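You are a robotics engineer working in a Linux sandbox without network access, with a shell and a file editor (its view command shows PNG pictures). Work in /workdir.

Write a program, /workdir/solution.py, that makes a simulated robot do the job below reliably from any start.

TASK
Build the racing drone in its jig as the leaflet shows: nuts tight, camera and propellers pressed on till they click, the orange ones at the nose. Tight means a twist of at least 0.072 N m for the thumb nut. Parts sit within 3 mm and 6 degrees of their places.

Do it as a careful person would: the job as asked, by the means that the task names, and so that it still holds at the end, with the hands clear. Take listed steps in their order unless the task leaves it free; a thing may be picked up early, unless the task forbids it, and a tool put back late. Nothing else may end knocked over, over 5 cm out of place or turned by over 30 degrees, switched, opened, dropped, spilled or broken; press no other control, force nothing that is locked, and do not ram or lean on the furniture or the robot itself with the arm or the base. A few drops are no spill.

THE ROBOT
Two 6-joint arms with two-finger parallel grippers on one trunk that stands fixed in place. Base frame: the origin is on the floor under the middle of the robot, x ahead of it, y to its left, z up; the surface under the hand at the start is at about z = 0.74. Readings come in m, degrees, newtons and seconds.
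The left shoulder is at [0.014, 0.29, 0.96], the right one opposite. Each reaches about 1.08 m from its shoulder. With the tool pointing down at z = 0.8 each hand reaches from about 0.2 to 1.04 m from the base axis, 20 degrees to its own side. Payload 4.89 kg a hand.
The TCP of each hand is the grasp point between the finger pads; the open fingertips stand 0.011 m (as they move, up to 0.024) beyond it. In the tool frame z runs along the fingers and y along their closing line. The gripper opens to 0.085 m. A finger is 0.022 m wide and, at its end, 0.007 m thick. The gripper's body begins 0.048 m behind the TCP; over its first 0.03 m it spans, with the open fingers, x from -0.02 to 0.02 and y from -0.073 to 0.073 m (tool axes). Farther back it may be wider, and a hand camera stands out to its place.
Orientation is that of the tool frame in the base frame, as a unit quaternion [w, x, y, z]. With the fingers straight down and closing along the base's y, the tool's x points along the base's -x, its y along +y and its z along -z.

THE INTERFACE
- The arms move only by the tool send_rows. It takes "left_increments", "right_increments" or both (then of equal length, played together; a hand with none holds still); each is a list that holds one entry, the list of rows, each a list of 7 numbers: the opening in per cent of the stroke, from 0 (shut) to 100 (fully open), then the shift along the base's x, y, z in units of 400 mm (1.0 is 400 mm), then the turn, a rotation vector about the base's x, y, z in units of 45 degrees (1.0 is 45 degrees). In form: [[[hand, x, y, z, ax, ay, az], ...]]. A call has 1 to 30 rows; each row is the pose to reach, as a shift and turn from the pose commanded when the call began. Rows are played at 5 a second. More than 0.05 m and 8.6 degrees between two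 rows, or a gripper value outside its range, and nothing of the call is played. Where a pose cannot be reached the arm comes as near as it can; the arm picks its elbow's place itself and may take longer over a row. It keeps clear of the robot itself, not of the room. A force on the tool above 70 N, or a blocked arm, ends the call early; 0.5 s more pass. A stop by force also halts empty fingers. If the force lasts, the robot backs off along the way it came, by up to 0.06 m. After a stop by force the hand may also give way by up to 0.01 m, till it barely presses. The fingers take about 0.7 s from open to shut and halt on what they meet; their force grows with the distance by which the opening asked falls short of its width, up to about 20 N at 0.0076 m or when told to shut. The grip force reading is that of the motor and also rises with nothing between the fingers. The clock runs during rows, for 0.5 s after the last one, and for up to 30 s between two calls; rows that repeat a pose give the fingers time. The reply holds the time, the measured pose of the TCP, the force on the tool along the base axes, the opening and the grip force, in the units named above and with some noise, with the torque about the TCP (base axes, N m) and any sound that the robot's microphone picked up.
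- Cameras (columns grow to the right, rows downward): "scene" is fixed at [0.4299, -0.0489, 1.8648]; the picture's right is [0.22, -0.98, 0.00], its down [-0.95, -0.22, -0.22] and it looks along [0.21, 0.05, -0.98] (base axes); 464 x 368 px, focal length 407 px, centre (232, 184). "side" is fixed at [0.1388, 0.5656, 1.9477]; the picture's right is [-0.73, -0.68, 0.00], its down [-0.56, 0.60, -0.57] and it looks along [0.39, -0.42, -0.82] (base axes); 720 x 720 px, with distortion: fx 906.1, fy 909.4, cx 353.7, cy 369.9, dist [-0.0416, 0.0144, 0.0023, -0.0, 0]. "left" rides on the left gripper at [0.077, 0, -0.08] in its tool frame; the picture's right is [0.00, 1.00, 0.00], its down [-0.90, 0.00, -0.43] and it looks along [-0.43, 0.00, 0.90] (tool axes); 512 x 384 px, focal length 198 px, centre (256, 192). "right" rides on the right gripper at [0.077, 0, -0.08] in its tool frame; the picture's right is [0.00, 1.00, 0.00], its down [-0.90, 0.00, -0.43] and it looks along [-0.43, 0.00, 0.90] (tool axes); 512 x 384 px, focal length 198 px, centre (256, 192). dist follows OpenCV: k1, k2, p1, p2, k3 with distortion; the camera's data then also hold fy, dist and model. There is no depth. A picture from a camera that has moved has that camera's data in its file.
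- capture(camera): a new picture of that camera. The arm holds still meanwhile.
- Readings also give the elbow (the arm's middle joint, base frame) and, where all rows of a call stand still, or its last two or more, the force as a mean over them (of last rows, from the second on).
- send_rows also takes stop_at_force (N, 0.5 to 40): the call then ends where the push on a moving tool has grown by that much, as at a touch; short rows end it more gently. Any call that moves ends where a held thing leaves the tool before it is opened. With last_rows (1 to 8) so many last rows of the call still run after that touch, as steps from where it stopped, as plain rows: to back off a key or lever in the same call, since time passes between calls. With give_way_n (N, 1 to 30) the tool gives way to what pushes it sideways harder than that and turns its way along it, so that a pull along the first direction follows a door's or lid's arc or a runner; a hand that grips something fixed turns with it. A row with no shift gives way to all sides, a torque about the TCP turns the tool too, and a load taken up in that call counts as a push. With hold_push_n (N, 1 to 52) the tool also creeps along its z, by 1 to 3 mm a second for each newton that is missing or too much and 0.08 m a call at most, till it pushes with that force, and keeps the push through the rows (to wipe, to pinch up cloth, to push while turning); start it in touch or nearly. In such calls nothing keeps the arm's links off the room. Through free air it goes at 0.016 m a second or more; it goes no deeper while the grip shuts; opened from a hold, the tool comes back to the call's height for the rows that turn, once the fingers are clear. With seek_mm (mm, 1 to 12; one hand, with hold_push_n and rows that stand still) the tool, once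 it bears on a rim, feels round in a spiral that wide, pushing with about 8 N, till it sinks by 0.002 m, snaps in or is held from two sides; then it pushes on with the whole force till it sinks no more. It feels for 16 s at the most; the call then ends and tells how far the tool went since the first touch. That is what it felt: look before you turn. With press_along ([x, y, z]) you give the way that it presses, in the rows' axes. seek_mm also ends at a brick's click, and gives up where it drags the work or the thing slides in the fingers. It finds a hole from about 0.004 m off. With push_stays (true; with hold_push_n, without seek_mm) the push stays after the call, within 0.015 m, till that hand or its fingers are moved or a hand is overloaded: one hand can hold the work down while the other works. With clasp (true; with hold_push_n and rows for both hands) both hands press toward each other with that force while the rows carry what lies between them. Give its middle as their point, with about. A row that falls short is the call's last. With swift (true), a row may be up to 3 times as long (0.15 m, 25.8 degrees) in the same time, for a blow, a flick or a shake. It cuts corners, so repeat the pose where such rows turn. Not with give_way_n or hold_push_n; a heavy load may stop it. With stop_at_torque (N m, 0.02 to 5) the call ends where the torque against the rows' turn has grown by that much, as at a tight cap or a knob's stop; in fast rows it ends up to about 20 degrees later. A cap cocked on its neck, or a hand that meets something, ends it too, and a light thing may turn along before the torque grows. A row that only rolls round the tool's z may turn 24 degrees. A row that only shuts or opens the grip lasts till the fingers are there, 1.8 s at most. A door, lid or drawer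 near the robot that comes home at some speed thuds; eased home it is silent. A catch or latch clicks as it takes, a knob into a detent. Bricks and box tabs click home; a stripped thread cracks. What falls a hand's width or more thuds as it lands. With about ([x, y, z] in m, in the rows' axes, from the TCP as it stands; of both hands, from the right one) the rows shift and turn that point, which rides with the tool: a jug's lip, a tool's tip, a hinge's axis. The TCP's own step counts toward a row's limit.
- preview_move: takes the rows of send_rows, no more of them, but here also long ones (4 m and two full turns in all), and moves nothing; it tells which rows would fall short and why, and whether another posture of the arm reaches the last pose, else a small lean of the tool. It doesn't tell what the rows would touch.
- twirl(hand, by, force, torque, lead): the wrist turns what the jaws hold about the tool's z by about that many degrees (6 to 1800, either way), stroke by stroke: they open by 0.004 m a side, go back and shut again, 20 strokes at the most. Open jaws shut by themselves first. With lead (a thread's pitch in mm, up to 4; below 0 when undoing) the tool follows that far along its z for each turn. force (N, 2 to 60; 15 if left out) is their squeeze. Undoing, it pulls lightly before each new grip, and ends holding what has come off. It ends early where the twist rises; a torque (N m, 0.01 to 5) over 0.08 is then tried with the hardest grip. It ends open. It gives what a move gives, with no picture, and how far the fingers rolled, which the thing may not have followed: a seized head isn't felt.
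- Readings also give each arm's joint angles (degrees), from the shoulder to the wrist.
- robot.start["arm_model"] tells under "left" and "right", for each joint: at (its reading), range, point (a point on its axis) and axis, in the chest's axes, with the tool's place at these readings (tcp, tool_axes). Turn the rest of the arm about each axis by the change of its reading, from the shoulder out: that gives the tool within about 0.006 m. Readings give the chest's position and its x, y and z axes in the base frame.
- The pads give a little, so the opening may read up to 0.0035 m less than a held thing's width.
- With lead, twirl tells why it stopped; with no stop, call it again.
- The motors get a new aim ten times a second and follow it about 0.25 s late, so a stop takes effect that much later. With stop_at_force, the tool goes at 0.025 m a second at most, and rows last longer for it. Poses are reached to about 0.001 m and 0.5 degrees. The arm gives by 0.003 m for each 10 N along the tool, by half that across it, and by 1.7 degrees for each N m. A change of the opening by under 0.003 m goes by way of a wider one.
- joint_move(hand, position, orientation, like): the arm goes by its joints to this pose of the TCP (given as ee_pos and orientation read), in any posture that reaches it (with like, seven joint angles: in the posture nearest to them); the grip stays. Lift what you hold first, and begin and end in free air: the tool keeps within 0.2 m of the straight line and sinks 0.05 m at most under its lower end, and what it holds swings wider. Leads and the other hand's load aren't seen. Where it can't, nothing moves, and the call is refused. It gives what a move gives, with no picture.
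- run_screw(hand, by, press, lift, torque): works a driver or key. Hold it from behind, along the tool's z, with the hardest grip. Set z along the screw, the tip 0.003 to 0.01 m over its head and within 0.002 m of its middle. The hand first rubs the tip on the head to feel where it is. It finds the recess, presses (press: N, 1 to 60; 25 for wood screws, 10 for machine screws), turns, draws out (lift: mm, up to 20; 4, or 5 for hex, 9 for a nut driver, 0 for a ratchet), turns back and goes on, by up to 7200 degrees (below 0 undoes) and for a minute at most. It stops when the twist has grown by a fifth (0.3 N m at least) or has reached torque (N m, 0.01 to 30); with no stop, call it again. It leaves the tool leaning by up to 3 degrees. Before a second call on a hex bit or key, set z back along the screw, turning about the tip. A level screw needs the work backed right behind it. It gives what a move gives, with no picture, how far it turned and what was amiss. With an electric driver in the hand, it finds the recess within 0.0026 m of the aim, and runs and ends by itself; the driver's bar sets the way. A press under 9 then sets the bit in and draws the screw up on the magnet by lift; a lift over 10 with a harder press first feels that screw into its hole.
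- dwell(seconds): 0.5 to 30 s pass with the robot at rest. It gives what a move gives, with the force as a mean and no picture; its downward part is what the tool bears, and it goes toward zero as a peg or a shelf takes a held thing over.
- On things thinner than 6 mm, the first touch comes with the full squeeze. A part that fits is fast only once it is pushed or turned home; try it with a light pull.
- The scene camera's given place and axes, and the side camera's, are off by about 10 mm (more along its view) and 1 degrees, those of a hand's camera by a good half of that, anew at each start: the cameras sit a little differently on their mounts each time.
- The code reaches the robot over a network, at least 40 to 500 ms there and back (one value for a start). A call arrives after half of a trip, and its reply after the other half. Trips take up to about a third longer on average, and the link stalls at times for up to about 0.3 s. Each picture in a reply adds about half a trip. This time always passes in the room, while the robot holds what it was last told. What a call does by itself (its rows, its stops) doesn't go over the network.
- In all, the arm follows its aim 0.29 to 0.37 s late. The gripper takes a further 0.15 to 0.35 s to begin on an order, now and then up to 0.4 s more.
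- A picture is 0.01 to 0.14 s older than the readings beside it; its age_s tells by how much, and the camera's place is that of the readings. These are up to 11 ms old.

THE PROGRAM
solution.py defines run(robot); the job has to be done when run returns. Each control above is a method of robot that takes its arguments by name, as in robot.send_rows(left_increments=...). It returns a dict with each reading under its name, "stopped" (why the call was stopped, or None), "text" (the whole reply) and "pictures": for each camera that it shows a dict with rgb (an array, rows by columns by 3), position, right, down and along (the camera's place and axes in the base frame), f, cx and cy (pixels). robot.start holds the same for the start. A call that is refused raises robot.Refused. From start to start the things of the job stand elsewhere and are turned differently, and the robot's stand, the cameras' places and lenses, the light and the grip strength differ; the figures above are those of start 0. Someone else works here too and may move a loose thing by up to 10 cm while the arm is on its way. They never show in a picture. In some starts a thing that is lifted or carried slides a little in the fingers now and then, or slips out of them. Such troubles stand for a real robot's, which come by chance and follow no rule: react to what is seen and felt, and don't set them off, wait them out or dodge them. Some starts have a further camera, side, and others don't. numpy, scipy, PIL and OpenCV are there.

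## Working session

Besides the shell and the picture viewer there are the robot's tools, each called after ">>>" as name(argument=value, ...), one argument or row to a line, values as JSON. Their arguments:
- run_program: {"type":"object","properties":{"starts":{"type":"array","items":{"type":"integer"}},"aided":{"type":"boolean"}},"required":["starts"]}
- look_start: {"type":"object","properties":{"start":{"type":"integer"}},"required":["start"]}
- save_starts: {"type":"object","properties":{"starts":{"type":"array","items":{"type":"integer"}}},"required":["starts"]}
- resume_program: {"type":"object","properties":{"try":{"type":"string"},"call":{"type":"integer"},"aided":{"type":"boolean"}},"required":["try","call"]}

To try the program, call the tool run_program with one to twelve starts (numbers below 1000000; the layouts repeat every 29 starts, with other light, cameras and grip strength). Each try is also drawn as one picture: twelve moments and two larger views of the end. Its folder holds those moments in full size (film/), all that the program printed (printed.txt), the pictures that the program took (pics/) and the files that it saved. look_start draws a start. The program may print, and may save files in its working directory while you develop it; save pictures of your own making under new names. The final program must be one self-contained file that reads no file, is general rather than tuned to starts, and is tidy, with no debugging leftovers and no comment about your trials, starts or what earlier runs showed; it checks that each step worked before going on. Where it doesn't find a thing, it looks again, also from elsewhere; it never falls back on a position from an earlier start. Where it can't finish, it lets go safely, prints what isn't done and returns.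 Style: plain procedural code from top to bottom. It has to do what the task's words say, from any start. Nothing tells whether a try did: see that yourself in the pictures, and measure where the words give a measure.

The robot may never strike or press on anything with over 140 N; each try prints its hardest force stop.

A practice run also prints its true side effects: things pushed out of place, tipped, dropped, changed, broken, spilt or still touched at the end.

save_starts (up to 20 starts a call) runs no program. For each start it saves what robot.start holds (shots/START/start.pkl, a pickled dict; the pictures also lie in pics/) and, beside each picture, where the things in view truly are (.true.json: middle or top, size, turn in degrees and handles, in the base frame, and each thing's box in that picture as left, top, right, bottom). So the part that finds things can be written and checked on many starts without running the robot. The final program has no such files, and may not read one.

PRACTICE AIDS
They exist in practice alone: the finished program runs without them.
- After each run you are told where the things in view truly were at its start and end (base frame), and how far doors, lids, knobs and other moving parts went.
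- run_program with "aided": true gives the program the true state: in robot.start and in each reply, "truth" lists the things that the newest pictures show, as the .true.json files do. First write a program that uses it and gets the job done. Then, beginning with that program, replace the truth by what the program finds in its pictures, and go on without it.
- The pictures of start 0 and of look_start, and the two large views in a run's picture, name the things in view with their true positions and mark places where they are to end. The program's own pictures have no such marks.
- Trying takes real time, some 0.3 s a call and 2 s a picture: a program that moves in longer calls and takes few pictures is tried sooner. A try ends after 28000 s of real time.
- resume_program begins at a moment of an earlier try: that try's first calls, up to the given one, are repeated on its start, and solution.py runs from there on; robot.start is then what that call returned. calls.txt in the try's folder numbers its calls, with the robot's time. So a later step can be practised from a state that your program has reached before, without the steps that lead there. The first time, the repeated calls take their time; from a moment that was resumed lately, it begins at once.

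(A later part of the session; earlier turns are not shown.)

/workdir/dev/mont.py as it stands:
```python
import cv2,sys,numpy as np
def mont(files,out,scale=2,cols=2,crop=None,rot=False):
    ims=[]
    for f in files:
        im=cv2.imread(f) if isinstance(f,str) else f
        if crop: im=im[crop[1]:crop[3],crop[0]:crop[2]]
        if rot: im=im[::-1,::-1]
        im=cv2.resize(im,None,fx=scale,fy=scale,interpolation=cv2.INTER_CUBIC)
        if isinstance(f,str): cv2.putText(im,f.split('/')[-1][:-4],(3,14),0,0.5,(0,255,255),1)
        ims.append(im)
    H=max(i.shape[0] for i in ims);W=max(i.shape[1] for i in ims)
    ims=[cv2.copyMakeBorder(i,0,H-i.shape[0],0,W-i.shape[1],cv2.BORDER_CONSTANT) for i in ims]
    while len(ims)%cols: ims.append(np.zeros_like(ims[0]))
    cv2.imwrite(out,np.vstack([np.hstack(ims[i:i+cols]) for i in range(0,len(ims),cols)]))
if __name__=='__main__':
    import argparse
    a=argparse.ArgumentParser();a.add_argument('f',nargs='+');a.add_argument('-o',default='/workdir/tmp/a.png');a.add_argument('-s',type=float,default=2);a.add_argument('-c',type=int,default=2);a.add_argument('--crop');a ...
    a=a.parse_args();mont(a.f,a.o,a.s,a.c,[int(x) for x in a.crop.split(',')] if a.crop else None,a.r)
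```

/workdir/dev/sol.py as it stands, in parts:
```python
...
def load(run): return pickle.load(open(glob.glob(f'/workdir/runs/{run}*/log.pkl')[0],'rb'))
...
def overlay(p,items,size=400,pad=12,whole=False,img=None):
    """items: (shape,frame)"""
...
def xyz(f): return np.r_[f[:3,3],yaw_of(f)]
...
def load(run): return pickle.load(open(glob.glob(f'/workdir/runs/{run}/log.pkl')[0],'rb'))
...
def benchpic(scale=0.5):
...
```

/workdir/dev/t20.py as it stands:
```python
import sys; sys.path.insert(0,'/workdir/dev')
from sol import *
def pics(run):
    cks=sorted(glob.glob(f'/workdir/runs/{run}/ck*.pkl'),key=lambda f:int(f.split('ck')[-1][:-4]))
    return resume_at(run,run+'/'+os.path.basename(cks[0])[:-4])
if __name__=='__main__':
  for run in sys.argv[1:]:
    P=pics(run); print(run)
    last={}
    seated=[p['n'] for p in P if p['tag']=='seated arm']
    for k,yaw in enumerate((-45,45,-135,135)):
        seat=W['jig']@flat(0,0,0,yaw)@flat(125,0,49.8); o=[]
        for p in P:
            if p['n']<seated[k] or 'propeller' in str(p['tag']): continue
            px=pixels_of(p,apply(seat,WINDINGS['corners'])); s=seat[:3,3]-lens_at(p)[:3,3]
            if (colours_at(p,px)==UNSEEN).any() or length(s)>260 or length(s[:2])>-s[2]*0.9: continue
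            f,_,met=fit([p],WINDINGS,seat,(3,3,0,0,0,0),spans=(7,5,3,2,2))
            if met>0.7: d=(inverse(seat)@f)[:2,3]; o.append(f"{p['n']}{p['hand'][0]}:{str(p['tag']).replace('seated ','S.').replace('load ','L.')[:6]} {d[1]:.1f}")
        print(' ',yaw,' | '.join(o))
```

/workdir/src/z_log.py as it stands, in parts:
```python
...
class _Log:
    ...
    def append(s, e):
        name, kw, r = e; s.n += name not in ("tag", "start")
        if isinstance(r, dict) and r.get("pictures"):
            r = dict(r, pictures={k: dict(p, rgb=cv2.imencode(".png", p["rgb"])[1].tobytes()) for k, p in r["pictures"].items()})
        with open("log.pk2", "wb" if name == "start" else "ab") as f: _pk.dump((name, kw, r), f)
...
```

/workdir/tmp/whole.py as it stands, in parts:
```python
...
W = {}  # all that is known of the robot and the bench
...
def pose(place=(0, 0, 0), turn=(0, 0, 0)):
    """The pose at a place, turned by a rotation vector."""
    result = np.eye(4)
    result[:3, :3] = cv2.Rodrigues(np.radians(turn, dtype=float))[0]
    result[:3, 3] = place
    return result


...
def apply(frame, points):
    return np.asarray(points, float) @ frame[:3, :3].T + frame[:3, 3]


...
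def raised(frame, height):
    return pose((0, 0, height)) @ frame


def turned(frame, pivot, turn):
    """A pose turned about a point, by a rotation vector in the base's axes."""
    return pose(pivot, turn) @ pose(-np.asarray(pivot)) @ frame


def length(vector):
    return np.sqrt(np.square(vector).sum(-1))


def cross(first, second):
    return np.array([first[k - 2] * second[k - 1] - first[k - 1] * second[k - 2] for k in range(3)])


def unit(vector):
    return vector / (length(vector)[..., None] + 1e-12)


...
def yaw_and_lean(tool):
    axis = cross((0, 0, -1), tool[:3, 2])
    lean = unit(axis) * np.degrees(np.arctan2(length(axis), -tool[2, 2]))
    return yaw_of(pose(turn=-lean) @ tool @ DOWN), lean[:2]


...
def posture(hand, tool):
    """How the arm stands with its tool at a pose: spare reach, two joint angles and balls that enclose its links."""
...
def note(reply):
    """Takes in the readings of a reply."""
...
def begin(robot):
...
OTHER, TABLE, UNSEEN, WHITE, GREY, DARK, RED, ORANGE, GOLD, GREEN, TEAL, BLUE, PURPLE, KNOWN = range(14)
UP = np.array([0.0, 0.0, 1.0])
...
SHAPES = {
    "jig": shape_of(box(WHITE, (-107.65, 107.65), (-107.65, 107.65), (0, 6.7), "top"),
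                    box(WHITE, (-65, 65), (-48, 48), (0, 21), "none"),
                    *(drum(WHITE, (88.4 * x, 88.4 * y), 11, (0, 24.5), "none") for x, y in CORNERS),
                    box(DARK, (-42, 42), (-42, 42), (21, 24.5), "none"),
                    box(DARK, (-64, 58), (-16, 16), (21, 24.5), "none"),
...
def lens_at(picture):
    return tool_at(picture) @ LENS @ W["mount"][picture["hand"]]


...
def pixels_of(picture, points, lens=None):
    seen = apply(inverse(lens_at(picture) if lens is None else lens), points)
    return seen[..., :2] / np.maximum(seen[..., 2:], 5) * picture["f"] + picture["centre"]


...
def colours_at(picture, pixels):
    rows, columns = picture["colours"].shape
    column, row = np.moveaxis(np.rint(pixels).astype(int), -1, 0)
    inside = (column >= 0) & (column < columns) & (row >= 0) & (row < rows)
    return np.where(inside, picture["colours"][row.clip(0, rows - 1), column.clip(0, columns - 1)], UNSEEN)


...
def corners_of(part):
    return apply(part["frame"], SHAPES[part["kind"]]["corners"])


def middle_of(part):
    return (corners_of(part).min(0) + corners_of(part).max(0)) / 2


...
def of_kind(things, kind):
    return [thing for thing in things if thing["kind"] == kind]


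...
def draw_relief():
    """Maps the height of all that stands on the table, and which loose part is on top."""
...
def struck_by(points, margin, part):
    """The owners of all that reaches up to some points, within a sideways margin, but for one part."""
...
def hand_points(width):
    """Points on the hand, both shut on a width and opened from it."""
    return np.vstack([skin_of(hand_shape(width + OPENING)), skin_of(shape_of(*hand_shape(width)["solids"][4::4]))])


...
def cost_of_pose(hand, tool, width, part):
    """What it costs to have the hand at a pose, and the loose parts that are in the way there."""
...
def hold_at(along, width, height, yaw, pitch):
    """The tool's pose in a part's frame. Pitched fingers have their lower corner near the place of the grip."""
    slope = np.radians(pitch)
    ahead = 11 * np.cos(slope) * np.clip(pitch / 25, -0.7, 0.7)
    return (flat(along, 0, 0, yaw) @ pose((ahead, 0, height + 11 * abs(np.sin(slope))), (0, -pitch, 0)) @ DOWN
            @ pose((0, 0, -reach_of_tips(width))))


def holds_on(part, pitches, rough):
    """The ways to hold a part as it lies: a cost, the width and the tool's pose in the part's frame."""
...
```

```bash
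cd /workdir; cat > dev/t28.py <<'E'
import sys; sys.path.insert(0,'/workdir/dev')
from sol import *
run,H=sys.argv[1:3]; a,b=map(int,sys.argv[3].split('-'))
L=load(run); begin(types.SimpleNamespace(start=L[0][2])); aim=dict(W['tool']); n=0
for name,kw,r in L[1:]:
    if name=='tag': continue
    n+=1
    if name=='capture' or 'refused' in r: continue
    note(r)
    if name!='send_rows': aim=dict(W['tool']); continue
    h='left' if 'left_increments' in kw else 'right'; rows=np.array(kw[h+'_increments'][0])*[.85,400,400,400,45,45,45]
    new=pose(rows[-1,1:4])@turned(aim[h],aim[h][:3,3],rows[-1,4:])
    if r['stopped'] or 'hold_push_n' in kw: new=W['tool'][h]
    aim[h]=new
    if h==H and a<=n<=b: print(n,len(rows),rows[-1,1:4].round(0),'pos',W['tool'][h][:3,3].round(0),'err',(W['tool'][h][:3,3]-aim[h][:3,3]).round(1),'STOP' if r['stopped'] else '', 'push' if 'hold_push_n' in kw else '')
E
python dev/t28.py 014_start56 right 0-275; python dev/t28.py 014_start22 right 0-260 | tail -32
```

```text
2 6 [-103. -128.  -71.] pos [ 420. -331. 1027.] err [-0.4 -1.4 -2.8]  
29 14 [347. 300. -98.] pos [764. -29. 931.] err [-3.   0.8 -0.8]  
31 17 [-14. -37. -70.] pos [754. -67. 861.] err [ 0.1 -0.4  0.1]  
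33 10 [ 6. 49. 24.] pos [759. -16. 885.] err [-0.6  0.7  0.2]  
35 11 [ -8. -13. -18.] pos [751. -29. 867.] err [-0.5  0.6  0.1]  
37 9 [ 39.  20. -20.] pos [790. -11. 847.] err [-0.5 -0.9  0.1]  
39 7 [-29. -34.  56.] pos [762. -44. 903.] err [0.2 0.8 0.4]  
41 12 [-25.  40. -42.] pos [737.  -4. 861.] err [ 0.1  0.4 -0. ]  
43 13 [ 200. -345.  129.] pos [ 939. -350.  991.] err [ 2.5 -0.2  1.2]  
45 17 [-80. 130.   0.] pos [ 855. -220.  990.] err [-1.5  0.2 -0.1]  
47 7 [-130. -120.    0.] pos [ 727. -339.  989.] err [ 0.3  1.4 -0.7]  
49 8 [-180.   90.    0.] pos [ 545. -251.  992.] err [-1.7 -1.2  1.9]  
51 5 [-127.  -80.   40.] pos [ 420. -330. 1034.] err [-0.4  0.2  3.9]  
263 16 [ 525.   81. -176.] pos [ 946. -249.  859.] err [1.1 0.2 5.1]  
265 7 [  1.  80. -42.] pos [ 946. -168.  816.] err [0.5 0.2 4.6]  
267 1 [ -1.  -1. -10.] pos [ 946. -169.  806.] err [1.5 0.5 4.2]  
268 6 [  0.   0. -16.] pos [ 945. -168.  789.] err [0.3 0.6 3.7]  
269 5 [-25.  19.  68.] pos [ 920. -150.  858.] err [-0.3  0.6  4.6]  
271 7 [  1.  81. -42.] pos [922. -68. 817.] err [1.  1.3 5. ]  
273 1 [ -0.  -1. -10.] pos [921. -68. 806.] err [0.5 1.9 4.3]  
274 6 [  0.   0. -16.] pos [921. -69. 791.] err [0.4 1.3 5. ]  
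275 13 [-69.  40.  68.] pos [852. -29. 856.] err [1.5 1.  2.6]  
48 5 [ -27. -130.   40.] pos [ 420. -329. 1028.] err [ 0.5  0.7 -1.5]  
142 14 [ -27.  373. -180.] pos [395.  46. 850.] err [ 2.3  2.8 -0.2]  
144 7 [ 80.  -4. -61.] pos [473.  40. 788.] err [-0.2  1.  -1.2]  
146 1 [ -0.   0. -10.] pos [472.  40. 778.] err [-0.3  0.6 -1.9]  
147 6 [  0.   0. -16.] pos [474.  42. 761.] err [ 1.2  2.2 -2.7]  
148 4 [0. 0. 0.] pos [474.  42. 761.] err [ 1.   2.3 -2.2]  
149 4 [-1. -2.  2.] pos [473.  39. 762.] err [ 0.6  1.4 -2.8]  
150 4 [0. 0. 1.] pos [473.  38. 764.] err [ 0.6  0.4 -1.6]  
151 4 [ 0.  1. -1.] pos [473.  39. 764.] err [ 0.5  0.6 -0.9]  
152 4 [ 0.  0. -1.] pos [472.  40. 763.] err [-0.4  1.6 -1.4]  
153 4 [0. 0. 0.] pos [472.  40. 763.] err [-0.4  1.6 -1.3]  
155 2 [ 0.  0. 10.] pos [472.  39. 774.] err [-0.4  0.5 -0.7]  
156 17 [195. -19.  53.] pos [668.  20. 827.] err [ 1.3  0.4 -0.6]  
158 4 [ 0.  0. -5.] pos [668.  20. 822.] err [ 1.3  1.1 -1. ]  
159 4 [-0. -0. -0.] pos [667.  20. 822.] err [ 0.5  0.9 -0.7]  
160 22 [  0.   0. -32.] pos [668.  20. 794.] err [0. 0. 0.] STOP 
161 4 [0. 0. 0.] pos [667.  19. 795.] err [-0.2 -1.   0.2]  
162 5 [ 0.  0. 40.] pos [667.  20. 835.] err [-0.3  0.2  0.3]  
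164 14 [-248. -350.  196.] pos [ 418. -330. 1032.] err [-2.2  0.4  1.8]  
241 10 [ 245.   30. -178.] pos [ 664. -298.  855.] err [-1.7  2.1  2.9]  
243 6 [ -6. -80. -42.] pos [ 655. -378.  813.] err [-3.7  2.4  2.4]  
245 1 [ -0.   0. -10.] pos [ 656. -378.  803.] err [-2.5  2.   2.3]  
246 6 [  0.   0. -16.] pos [ 657. -378.  786.] err [-1.5  1.8  2.2]  
247 12 [185. 228.  68.] pos [ 842. -150.  856.] err [-1.9  0.9  3.9]  
249 6 [  0.  80. -42.] pos [842. -71. 812.] err [-2.1  0.3  1.7]  
251 1 [ -0.  -0. -10.] pos [842. -72. 802.] err [-2.   0.2  2.1]  
252 6 [  0.   0. -16.] pos [843. -70. 786.] err [-1.5  1.4  1.5]  
253 5 [ 10. -26.  68.] pos [854. -96. 854.] err [-0.6  1.5  1.9]  
255 6 [ -7.  80. -42.] pos [846. -17. 813.] err [-1.2  0.8  2.8]  
257 1 [ -0.  -0. -10.] pos [846. -17. 803.] err [-1.3  1.2  2.8]  
258 6 [  0.   0. -16.] pos [845. -17. 788.] err [-2.5  1.2  4. ]  
259 12 [-72. -13.  68.] pos [772. -30. 855.] err [-3.   1.9  2.3]  
```

```bash
cd /workdir; cat > dev/t29.py <<'E'
import sys; sys.path.insert(0,'/workdir/dev')
from sol import *
run,H=sys.argv[1:3]; a,b=map(int,sys.argv[3].split('-'))
L=load(run); n=0; last=None
for name,kw,r in L[1:]:
    if name=='tag': continue
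    n+=1
    if name=='capture' or 'refused' in r: continue
    p=1000*np.array(r[H+'_ee_pos'])
    if a<=n<=b and (last is None or length(p-last)>0.35): print(n,r['clock'],p,r[H+'_joint angles'],(r['stopped'] or '')[:60],[k for k in kw]); last=p
E
python dev/t29.py 014_start56 right 49-263; python dev/t29.py 014_start22 right 162-241;
```

```text
49 84.3 [ 545.1 -251.2  991.9] [4.0, 4.5, 0.0, 107.9, 112.4, 89.9, 3.9]  ['right_increments']
51 86.2 [ 419.6 -329.8 1033.9] [-7.3, -18.9, 0.0, 121.6, 102.8, 89.7, -7.4]  ['right_increments']
52 98.2 [ 420.1 -329.6 1034.1] [-7.2, -18.7, 0.0, 121.4, 102.7, 89.9, -7.3]  ['left_increments']
67 120.8 [ 420.3 -329.3 1034.1] [-7.1, -18.6, 0.0, 121.4, 102.7, 89.9, -7.2]  ['left_increments']
124 222.3 [ 420.4 -329.  1033.9] [-7.1, -18.6, 0.0, 121.4, 102.7, 89.9, -7.2]  ['left_increments']
142 252.0 [ 420.2 -329.3 1033.9] [-7.1, -18.6, 0.0, 121.4, 102.7, 89.9, -7.2]  ['left_increments']
179 309.4 [ 420.4 -329.  1033.9] [-7.1, -18.6, 0.0, 121.4, 102.7, 89.9, -7.1]  ['left_increments']
263 445.0 [ 945.7 -248.7  858.9] [2.5, 61.9, 0.0, 39.1, 108.9, 90.2, 2.5]  ['right_increments']
162 337.3 [667.3  20.3 834.7] [25.6, 43.9, 0.0, 75.0, 118.8, 89.9, 25.6]  ['right_increments']
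164 341.8 [ 417.8 -329.6 1031.8] [-7.3, -19.1, 0.0, 122.0, 103.0, 89.7, -7.4]  ['right_increments']
165 345.4 [ 417.9 -329.6 1033. ] [-7.0, -19.0, 0.0, 121.8, 102.9, 90.1, -7.0]  ['left_increments']
207 429.0 [ 418.3 -329.4 1032.9] [-7.0, -18.9, 0.0, 121.8, 103.0, 90.1, -7.0]  ['left_increments']
241 494.0 [ 663.8 -298.1  855.4] [-1.1, 26.9, 0.0, 101.2, 128.2, 90.1, 4.1]  ['right_increments']
```

```bash
cd /workdir; cat > dev/t30.py <<'E'
import sys; sys.path.insert(0,'/workdir/dev')
from sol import *
import pickle
def loadq(run):
    L=[]; f=open(f'/workdir/runs/{run}/log.pk2','rb')
    while True:
        try: L.append(pickle.load(f))
        except EOFError: return L
def stats(L,mode):
    begin(types.SimpleNamespace(start=L[0][2])); aim=dict(W['tool']); E=[]
    for name,kw,r in L[1:]:
        if name in('tag','capture') or 'refused' in r: continue
        before=dict(W['tool']); note(r)
        h='left' if 'left_increments' in kw or kw.get('hand')=='left' else 'right'; o='left' if h=='right' else 'right'
        if mode=='always': aim[o]=W['tool'][o]
        if name!='send_rows' or r['stopped'] or 'hold_push_n' in kw:
            aim[h]=W['tool'][h]
            if mode=='stop': aim[o]=W['tool'][o]
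            continue
        rows=np.array(kw[h+'_increments'][0])*[.85,400,400,400,45,45,45]
        aim[h]=pose(rows[-1,1:4])@turned(aim[h],aim[h][:3,3],rows[-1,4:])
        e=W['tool'][h][:3,3]-aim[h][:3,3]
        if len(rows)>4 and (rows[-1]==rows[-3]).all(): E.append(length(e))
    return np.round(np.sqrt(np.mean(np.square(E))),2)
for run in sys.argv[1:]:
    L=loadq(run); print(run,[(m,float(stats(L,m))) for m in ('own','stop','always')])
E
python dev/t30.py $(cd runs; ls -d 014_* 013_*)
```

```text
013_start11 [('own', 2.2), ('stop', 1.99), ('always', 2.35)]
013_start12 [('own', 1.73), ('stop', 1.57), ('always', 1.93)]
013_start13 [('own', 1.45), ('stop', 1.42), ('always', 1.76)]
013_start15 [('own', 2.69), ('stop', 2.45), ('always', 3.01)]
013_start16 [('own', 2.28), ('stop', 2.23), ('always', 2.46)]
013_start17 [('own', 0.97), ('stop', 0.97), ('always', 1.15)]
013_start2 [('own', 0.97), ('stop', 0.89), ('always', 1.33)]
013_start3 [('own', 2.05), ('stop', 1.99), ('always', 2.1)]
013_start5 [('own', 1.81), ('stop', 1.69), ('always', 1.83)]
013_start6 [('own', 1.6), ('stop', 1.53), ('always', 1.82)]
013_start7 [('own', 0.98), ('stop', 0.93), ('always', 1.03)]
013_start8 [('own', 1.47), ('stop', 1.34), ('always', 1.73)]
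014_start18 [('own', 2.1), ('stop', 1.99), ('always', 2.49)]
014_start20 [('own', 0.89), ('stop', 0.86), ('always', 0.89)]
014_start21 [('own', 0.94), ('stop', 0.86), ('always', 0.99)]
014_start22 [('own', 2.77), ('stop', 1.9), ('always', 2.06)]
014_start24 [('own', 2.36), ('stop', 2.09), ('always', 2.33)]
014_start25 [('own', 1.58), ('stop', 1.58), ('always', 1.79)]
014_start26 [('own', 1.54), ('stop', 1.49), ('always', 1.77)]
014_start28 [('own', 1.1), ('stop', 1.09), ('always', 1.22)]
014_start43 [('own', 1.61), ('stop', 1.5), ('always', 1.75)]
014_start48 [('own', 1.77), ('stop', 1.68), ('always', 1.99)]
014_start52 [('own', 1.41), ('stop', 1.37), ('always', 1.99)]
014_start56 [('own', 2.87), ('stop', 1.45), ('always', 1.86)]
```

```bash
cd /workdir; cat > dev/t31.py <<'E'
import sys; sys.path.insert(0,'/workdir/dev')
from sol import *
import pickle
def loadq(run):
    L=[]; f=open(f'/workdir/runs/{run}/log.pk2','rb')
    while True:
        try: L.append(pickle.load(f))
        except EOFError: return L
D=[]
for run in sys.argv[1:]:
    L=loadq(run); begin(types.SimpleNamespace(start=L[0][2])); aim=dict(W['tool']); E=[]; k=None
    for name,kw,r in L[1:]:
        if name=='tag' and r.startswith('B '): k=len(E)-1
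        if name in('tag','capture') or 'refused' in r: continue
        note(r); h='left' if 'left_increments' in kw or kw.get('hand')=='left' else 'right'
        if name!='send_rows' or r['stopped'] or 'hold_push_n' in kw: aim=dict(W['tool']); k=None; continue
        rows=np.array(kw[h+'_increments'][0])*[.85,400,400,400,45,45,45]
        aim[h]=pose(rows[-1,1:4])@turned(aim[h],aim[h][:3,3],rows[-1,4:])
        e=W['tool'][h][:3,3]-aim[h][:3,3]; rad=unit((aim[h][:3,3]-W['root'][h])*(1,1,0)); E.append([e@rad,e@cross(UP,rad),e[2]])
        if k is not None and len(E)==k+3 and kw.get('stop_at_force')==4: D.append(np.r_[E[k],E[k+1],E[k+2]]); k=None
D=np.array(D); print(len(D)); print('rms',np.sqrt((D**2).mean(0))); print('max',np.abs(D).max(0))
for i,n in enumerate(('radial','tangent','z')):
    for j,m in ((0,'B'),(3,'16')):
        x,y=D[:,i+j],D[:,6+i]; g=x@y/(x@x); print(n,m,'gain',round(g,2),'res',np.std(y-g*x).round(2),np.abs(y-g*x).max().round(2))
E
python dev/t31.py $(cd runs; ls -d 014_* 013_*)
```

```text
489
rms [1.02 1.01 1.09 0.88 0.84 0.95 0.55 0.61 0.71]
max [4.42 3.96 4.98 3.53 3.7  3.68 1.61 3.2  2.74]
radial B gain 0.23 res 0.5 1.55
radial 16 gain 0.3 res 0.49 1.56
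tangent B gain 0.27 res 0.54 2.13
tangent 16 gain 0.41 res 0.5 1.86
z B gain 0.37 res 0.58 2.35
z 16 gain 0.43 res 0.58 2.23
```

```bash
cd /workdir; cat > dev/t32.py <<'E'
import sys; sys.path.insert(0,'/workdir/dev')
from sol import *
run='014_start52'
L=load(run); begin(types.SimpleNamespace(start=L[0][2]))
W.update(pickle.load(open(f'/workdir/runs/{run}/ck204.pkl','rb'))); W['bench']=np.kron(W['bench'],np.ones((4,4))).astype(np.float32)
draw_relief(); part=of_kind(W['loose'],'camera')[0]; print(xyz(part['frame']))
for cost,width,hold in holds_on(part,(24,36,48,60,70,-36,-48,-60,-70),True):
    t=part['frame']@hold
    s=posture('left',t)
    if s['spare']>-15: print(width,np.r_[yaw_and_lean(t)],round(s['spare']),round(s['roll']),round(posture('left',raised(t,88))['spare']),cost_of_pose('left',t,width,part)[0],struck_by(apply(t,hand_points(width)),1.5,part), (apply(t,hand_points(width))[:,2].min()-740).round(1))
cv2.imwrite('tmp/p.png',benchpic(0.6))
E
python dev/t32.py; ls runs/014_start52/film runs/014_start52/pics | head -30
```

```text
[1109.67  226.56  740.    -70.13]
27 [ 19.87  16.31 -45.14] -11 19 -5 inf {np.int16(-1)} 10.0
27 [ 19.87  20.39 -56.43] -8 15 3 inf {np.int16(-1)} -10.8
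27 [-160.13   16.31  -45.14] -11 -161 -5 inf {np.int16(-1)} 10.0
27 [-160.13   20.39  -56.43] -8 -165 3 inf {np.int16(-1)} 10.0
runs/014_start52/film:
00_0s.png
01_23s.png
02_52s.png
03_72s.png
04_100s.png
05_134s.png
06_170s.png
07_201s.png
08_258s.png
09_303s.png
10_382s.png
11_431s.png

runs/014_start52/pics:
000_left.json
000_left.png
000_right.json
000_right.png
000_scene.json
000_scene.png
000_side.json
000_side.png
005_left.json
005_left.png
008_left.json
008_left.png
010_left.json
010_left.png
013_left.json
```

View /workdir/tmp/p.png

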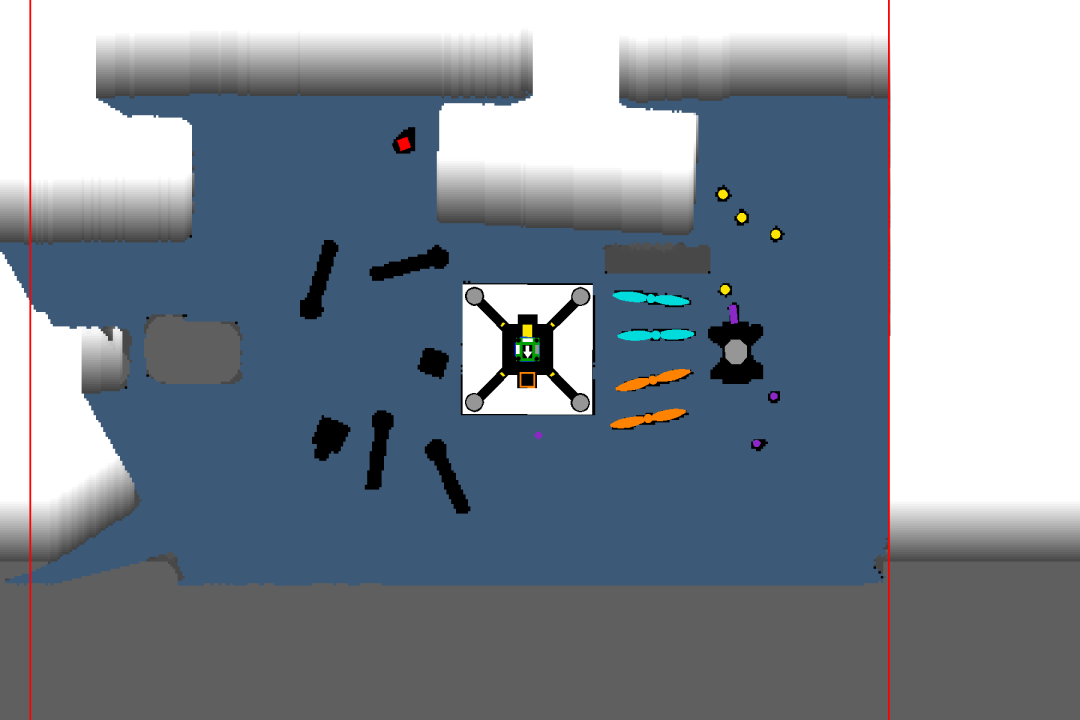

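View /workdir/runs/014_start52/film.png

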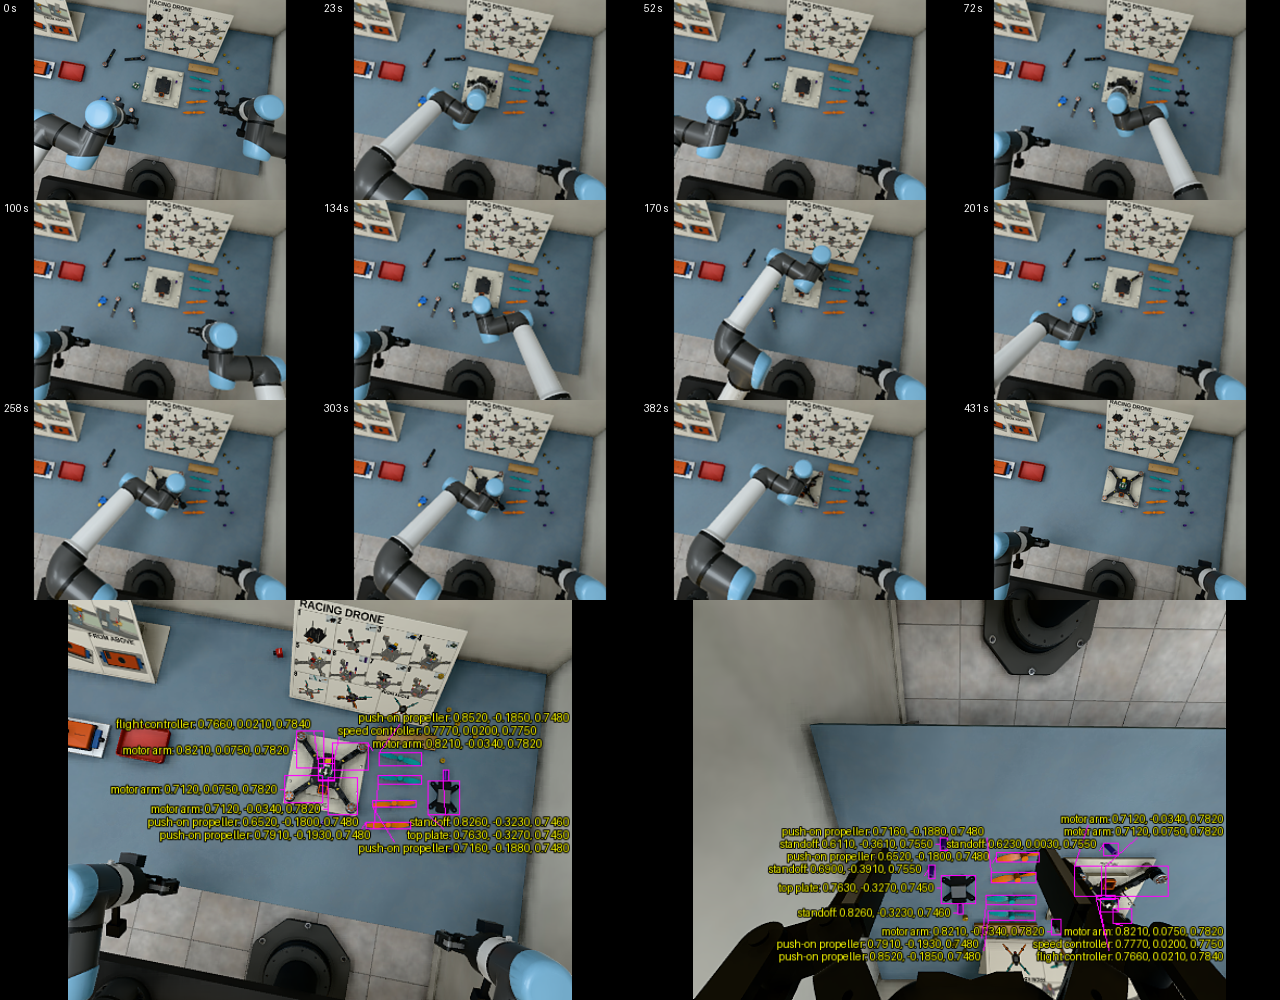

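```bash
cd /workdir; cat > dev/t33.py <<'E'
import sys; sys.path.insert(0,'/workdir/dev')
from sol import *
from t20 import pics
run='014_start52'
P=pics(run); part=of_kind(W['loose'],'camera')[0]
V=[p for p in P if (colours_at(p,pixels_of(p,corners_of(part)))!=UNSEEN).all()]
V.sort(key=lambda p:length(lens_at(p)[:3,3]-middle_of(part)))
print([(p['n'],round(length(lens_at(p)[:3,3]-middle_of(part)))) for p in V])
ims=[overlay(p,[(SHAPES['camera'],part['frame'])],300,8) for p in V[:7]]
s=cv2.imread('runs/014_start52/pics/000_side.png'); j=json.load(open('runs/014_start52/pics/000_side.json')); print(j)
R=np.array([j['right'],j['down'],j['along']]); q=R@(middle_of(part)/1000-j['position']); u,v=(q[:2]/q[2]*j['f']+[j['cx'],j['cy']]).astype(int)
ims.append(cv2.resize(s[max(v-30,0):v+30,max(u-30,0):u+30],(300,300),interpolation=cv2.INTER_CUBIC))
cv2.imwrite('tmp/p.png',np.vstack([np.hstack(ims[:4]),np.hstack(ims[4:])]))
E
python dev/t33.py
```

```text
[(18, 406), (20, 460), (22, 571), (43, 613)]
{'position': [0.7139, 0.7959, 1.9528], 'right': [-0.9998, 0.0181, 0.0], 'down': [0.0147, 0.8168, -0.5767], 'along': [-0.0104, -0.5766, -0.8169], 'f': 851.1, 'cx': 353.7, 'cy': 369.9, 'fy': 854.2, 'dist': [-0.0416, 0.0144, 0.0023, -0.0, 0], 'model': 'radial', 'age_s': 0.119}Traceback (most recent call last):
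  File "/workdir/dev/t33.py", line 13, in <module>
    cv2.imwrite('tmp/p.png',np.vstack([np.hstack(ims[:4]),np.hstack(ims[4:])]))
                                       ~~~~~~~~~^^^^^^^^^
    return _nx.concatenate(arrs, 1, dtype=dtype, casting=casting)
           ~~~~~~~~~~~~~~~^^^^^^^^^^^^^^^^^^^^^^^^^^^^^^^^^^^^^^^
ValueError: all the input array dimensions except for the concatenation axis must match exactly, but along dimension 0, the array at index 0 has size 300 and the array at index 2 has size 291
```

View /workdir/tmp/p.png

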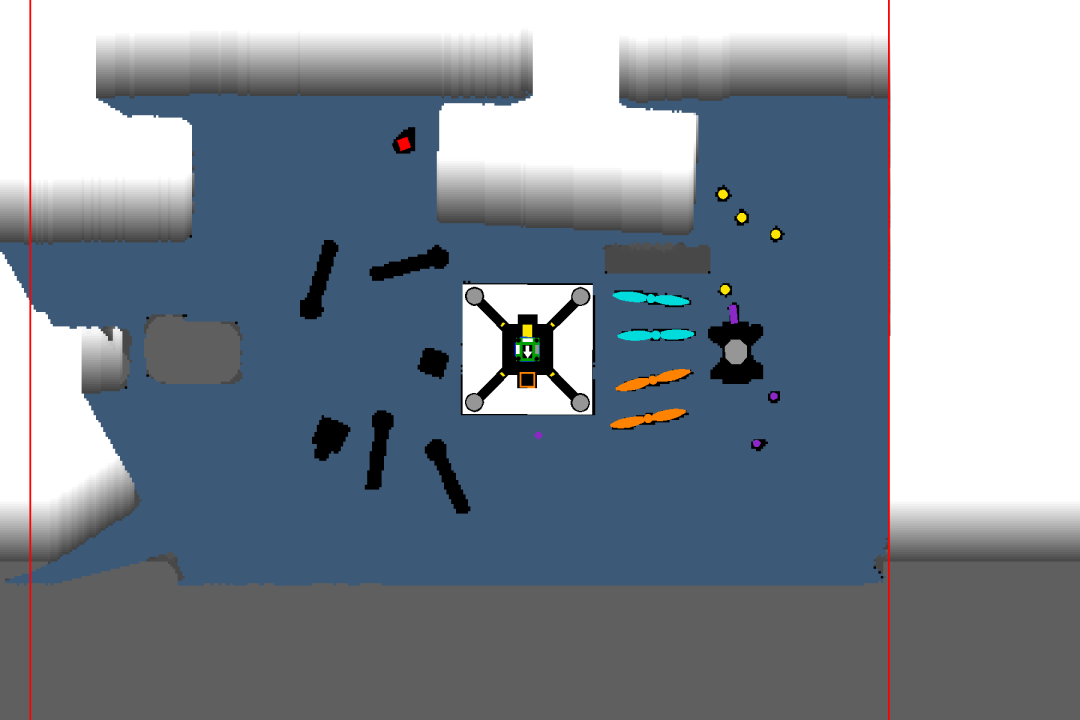

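```bash
cd /workdir; sed -i 's/^cv2.imwrite.*/cv2.imwrite("tmp\/p.png",np.hstack([cv2.resize(i,(260,260)) for i in ims]))/' dev/t33.py; python dev/t33.py | head -1
```

```text
[(18, 406), (20, 460), (22, 571), (43, 613)]
```

View /workdir/tmp/p.png

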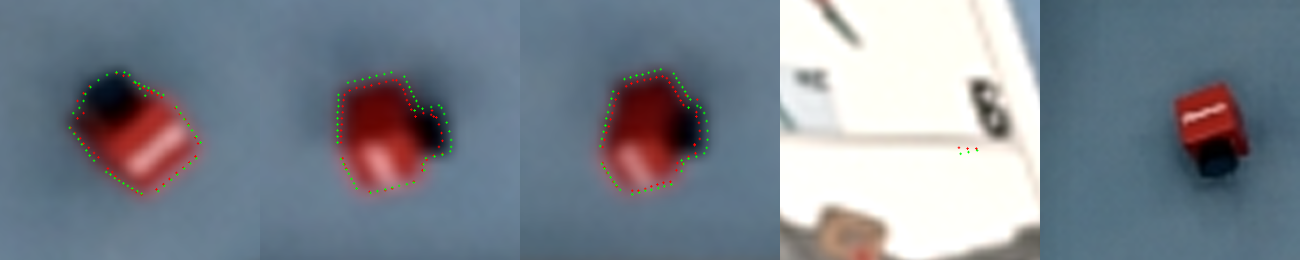

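```bash
cd /workdir; cat > dev/t32.py <<'E'
import sys; sys.path.insert(0,'/workdir/dev')
from sol import *
run='014_start52'
L=load(run); begin(types.SimpleNamespace(start=L[0][2]))
W.update(pickle.load(open(f'/workdir/runs/{run}/ck204.pkl','rb'))); W['bench']=np.kron(W['bench'],np.ones((4,4))).astype(np.float32)
draw_relief(); part=of_kind(W['loose'],'camera')[0]; print(xyz(part['frame']))
for yaw in (82,74,66,58,50):
  for pitch in (44,48,52,56,60):
    t=part['frame']@hold_at(-4.4,27,10,yaw,pitch); width=27
    s=posture('left',t); P=apply(t,hand_points(width))
    print(round(yaw_and_lean(t)[0]),pitch,'spare',round(s['spare']),round(posture('left',raised(t,88))['spare']),'struck',[len(struck_by(P,m,part)) for m in (0,1.5,3,6,11)], 'lowest',(P[:,2].min()-740).round(1),'ymin',P[P[:,0]>990,1].min().round())
b=W['bench']; 
for x in range(970,1130,20): row=b[x-150]; ys=np.nonzero(row[900:1200]>20)[0]; print(x,ys.max() if len(ys) else None,row[1000])
E
python dev/t32.py
```

```text
[1109.67  226.56  740.    -70.13]
12 44 spare -5 -1 struck [1, 1, 1, 1, 1] lowest 10.0 ymin 148.0
12 48 spare 0 6 struck [1, 1, 1, 1, 1] lowest 10.0 ymin 147.0
12 52 spare 4 12 struck [1, 1, 1, 1, 1] lowest 7.8 ymin 146.0
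12 56 spare 6 15 struck [1, 1, 1, 1, 1] lowest -1.5 ymin 145.0
12 60 spare 6 17 struck [1, 1, 1, 1, 1] lowest -10.8 ymin 144.0
4 44 spare 3 7 struck [1, 1, 1, 1, 1] lowest 10.0 ymin 158.0
4 48 spare 9 15 struck [1, 1, 1, 1, 1] lowest 10.0 ymin 157.0
4 52 spare 13 21 struck [1, 1, 1, 1, 1] lowest 7.8 ymin 157.0
4 56 spare 15 25 struck [1, 1, 1, 1, 1] lowest -1.5 ymin 157.0
4 60 spare 16 28 struck [1, 1, 1, 1, 1] lowest -10.8 ymin 156.0
-4 44 spare 8 12 struck [1, 1, 1, 1, 1] lowest 10.0 ymin 167.0
-4 48 spare 14 20 struck [1, 1, 1, 1, 1] lowest 10.0 ymin 168.0
-4 52 spare 19 27 struck [1, 1, 1, 1, 1] lowest 7.8 ymin 168.0
-4 56 spare 22 32 struck [1, 1, 1, 1, 1] lowest -1.5 ymin 168.0
-4 60 spare 22 35 struck [1, 1, 1, 1, 1] lowest -10.8 ymin 169.0
-12 44 spare 10 14 struck [0, 0, 0, 0, 1] lowest 10.0 ymin 177.0
-12 48 spare 16 22 struck [0, 0, 0, 0, 1] lowest 10.0 ymin 178.0
-12 52 spare 21 29 struck [0, 0, 0, 0, 1] lowest 7.8 ymin 179.0
-12 56 spare 24 34 struck [1, 1, 1, 1, 1] lowest -1.5 ymin 181.0
-12 60 spare 25 37 struck [1, 1, 1, 1, 1] lowest -10.8 ymin 182.0
-20 44 spare 8 12 struck [0, 0, 0, 0, 0] lowest 10.0 ymin 188.0
-20 48 spare 15 21 struck [0, 0, 0, 0, 0] lowest 10.0 ymin 190.0
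-20 52 spare 19 27 struck [0, 0, 0, 0, 0] lowest 7.8 ymin 192.0
-20 56 spare 22 32 struck [1, 1, 1, 1, 1] lowest -1.5 ymin 193.0
-20 60 spare 23 35 struck [1, 1, 1, 1, 1] lowest -10.8 ymin 194.0
970 None 0.0
990 171 28.8
1010 171 64.8
1030 171 100.8
1050 171 136.8
1070 171 172.8
1090 171 208.8
1110 167 244.8
```

```bash
cd /workdir; python dev/t20.py 014_start18 014_start43 014_start48 2>&1 | cut -c1-1100; grep -E "motor|straightened" runs/014_start18/out.txt | cut -c1-150
```

```text
014_start18
  -45 120l:L.arm 0.1 | 225l:L.stan 1.1 | 234l:S.stan 1.1 | 258r:A stan 1.4 | 260r:B stan 1.4 | 266r:L.stan 1.5 | 515r:motor -1.9
  45 106l:S.arm -0.5 | 143l:L.arm -0.6 | 186l:L.flig 0.1 | 191l:S.flig 0.0 | 225l:L.stan -0.1 | 234l:S.stan -0.6 | 258r:A stan 0.1 | 307r:L.stan -0.3 | 313r:S.stan -0.6 | 328r:L.top  -0.7 | 337r:S.top  -0.5 | 350r:L.nut -0.4 | 369r:S.nut 5.3 | 382r:L.nut 5.1 | 401r:S.nut 2.8 | 472r:L.nut 3.7 | 493r:motor 6.4
  -135 143l:L.arm -0.3 | 165l:L.spee -0.1 | 175l:S.spee -0.0 | 214l:A stan 0.5 | 216l:B stan 0.4 | 222l:L.stan 0.5 | 249r:L.stan 0.1 | 256r:S.stan 0.1 | 269r:L.stan -0.4 | 279r:S.stan -0.5 | 298r:B stan -0.1 | 304r:L.stan 0.1 | 413r:L.nut -2.7 | 418r:A nut -2.5 | 420r:B nut -2.6 | 424r:L.nut -2.6 | 447r:S.nut -2.5
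  135 151l:A spee -0.8 | 165l:L.spee -1.1 | 175l:S.spee -1.2 | 186l:L.flig -1.6 | 191l:S.flig -1.4 | 214l:A stan -1.2 | 249r:L.stan -1.1 | 256r:S.stan -0.9 | 269r:L.stan -1.5 | 279r:S.stan -1.5 | 328r:L.top  -1.5 | 337r:S.top  -1.8 | 350r:L.nut -1.5 | 369r:S.nut -0.4 | 382r:L.nut -0.7 | 401r:S.nut -2.7 | 427r:L.nut -2.8 | 491r:S.nut 0.0 | 540l:motor -3.4
014_start43
  -45 165l:L.spee 0.5 | 171l:S.spee 0.5 | 300r:L.stan 0.7 | 429r:A nut -0.0 | 483r:motor -1.0
  45 106l:S.arm 0.4 | 171l:S.spee -0.4 | 188l:S.flig 0.2 | 325r:L.top  -0.9 | 331r:S.top  -1.1 | 344r:L.nut -0.9 | 363r:S.nut 3.3 | 396r:S.nut 5.2 | 462r:motor 1.9
  -135 226l:S.came -0.5 | 262r:L.stan -0.2 | 268r:S.stan -0.0 | 281r:L.stan -0.7 | 287r:S.stan -0.5 | 409r:L.nut -2.0 | 440r:L.nut -3.8 | 578r:motor -4.5
  135 182l:L.flig -1.0 | 188l:S.flig -1.1 | 226l:S.came -0.3 | 262r:L.stan -0.4 | 268r:S.stan -0.1 | 281r:L.stan -0.1 | 287r:S.stan -0.1 | 325r:L.top  -0.7 | 331r:S.top  -0.4 | 344r:L.nut -0.3 | 363r:S.nut 0.4 | 376r:L.nut 0.3 | 396r:S.nut 1.8 | 427r:S.nut -0.2 | 512l:motor -1.5 | 522l:motor -1.6 | 532l:motor -1.6 | 552l:motor -1.5
014_start48
  -45 173l:L.spee 0.7 | 180l:S.spee 1.7 | 195l:L.flig 1.4 | 204l:S.flig 1.4 | 524r:motor 2.0
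  45 204l:S.flig -1.2 | 319r:L.stan -0.5 | 327r:S.stan -0.7 | 339r:L.top  -0.6 | 346r:S.top  -0.8 | 360r:L.nut -0.8 | 375r:S.nut -1.3 | 407r:S.nut -4.3 | 501r:motor -2.9
  -135 123l:S.arm -0.4 | 224l:S.came 1.7 | 261r:L.stan 2.0 | 282r:L.stan 1.5 | 292r:S.stan 1.7 | 310r:B stan 2.0 | 316r:L.stan 1.8 | 423r:A nut 1.2 | 452r:S.nut 2.4 | 475r:B nut 2.7 | 483r:L.nut 2.3 | 584r:motor 1.3
  135 182l:A flig 0.7 | 224l:S.came 0.2 | 261r:L.stan 0.7 | 269r:S.stan 0.4 | 282r:L.stan 0.4 | 292r:S.stan 0.5 | 339r:L.top  0.3 | 346r:S.top  0.4 | 375r:S.nut 1.3 | 387r:L.nut 1.1 | 407r:S.nut -0.5 | 548l:motor 1.1 | 558l:motor 1.4
  motor [-4.36  4.67] 0.83
  #510 t=1202.1 r=11 straightened [-4.36  4.67  0.  ]: err [0. 0. 0.] F [-0.8  0.4  0. ] T [0.0, -0.03, -0.08] gap 14.7 stopped in row 9 (right hand):
  motor [-0.83 -1.9 ] 0.83
  #534 t=1243.2 r=7 straightened [-0.83 -1.9   0.  ]: err [ 0.07 -0.6  -0.8 ] F [-1.3 -0.7 -0.2] T [-0.07, -0.1, 0.11] gap 14.6
  motor [2.4  2.45] 0.83
  #562 t=1297.5 r=10 straightened [2.4  2.45 0.  ]: err [ 1.2   0.45 -0.  ] F [ 0.5  0.5 -2.6] T [0.08, -0.02, 0.14] gap 14.7
  motor [-2.38  1.65] 0.56
  #585 t=1336.4 r=10 straightened [-2.38  1.65  0.  ]: err [-0.98  0.55  0.1 ] F [-0.9  2.7 -2.3] T [0.03, 0.02, 0.24] gap 15.0
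```

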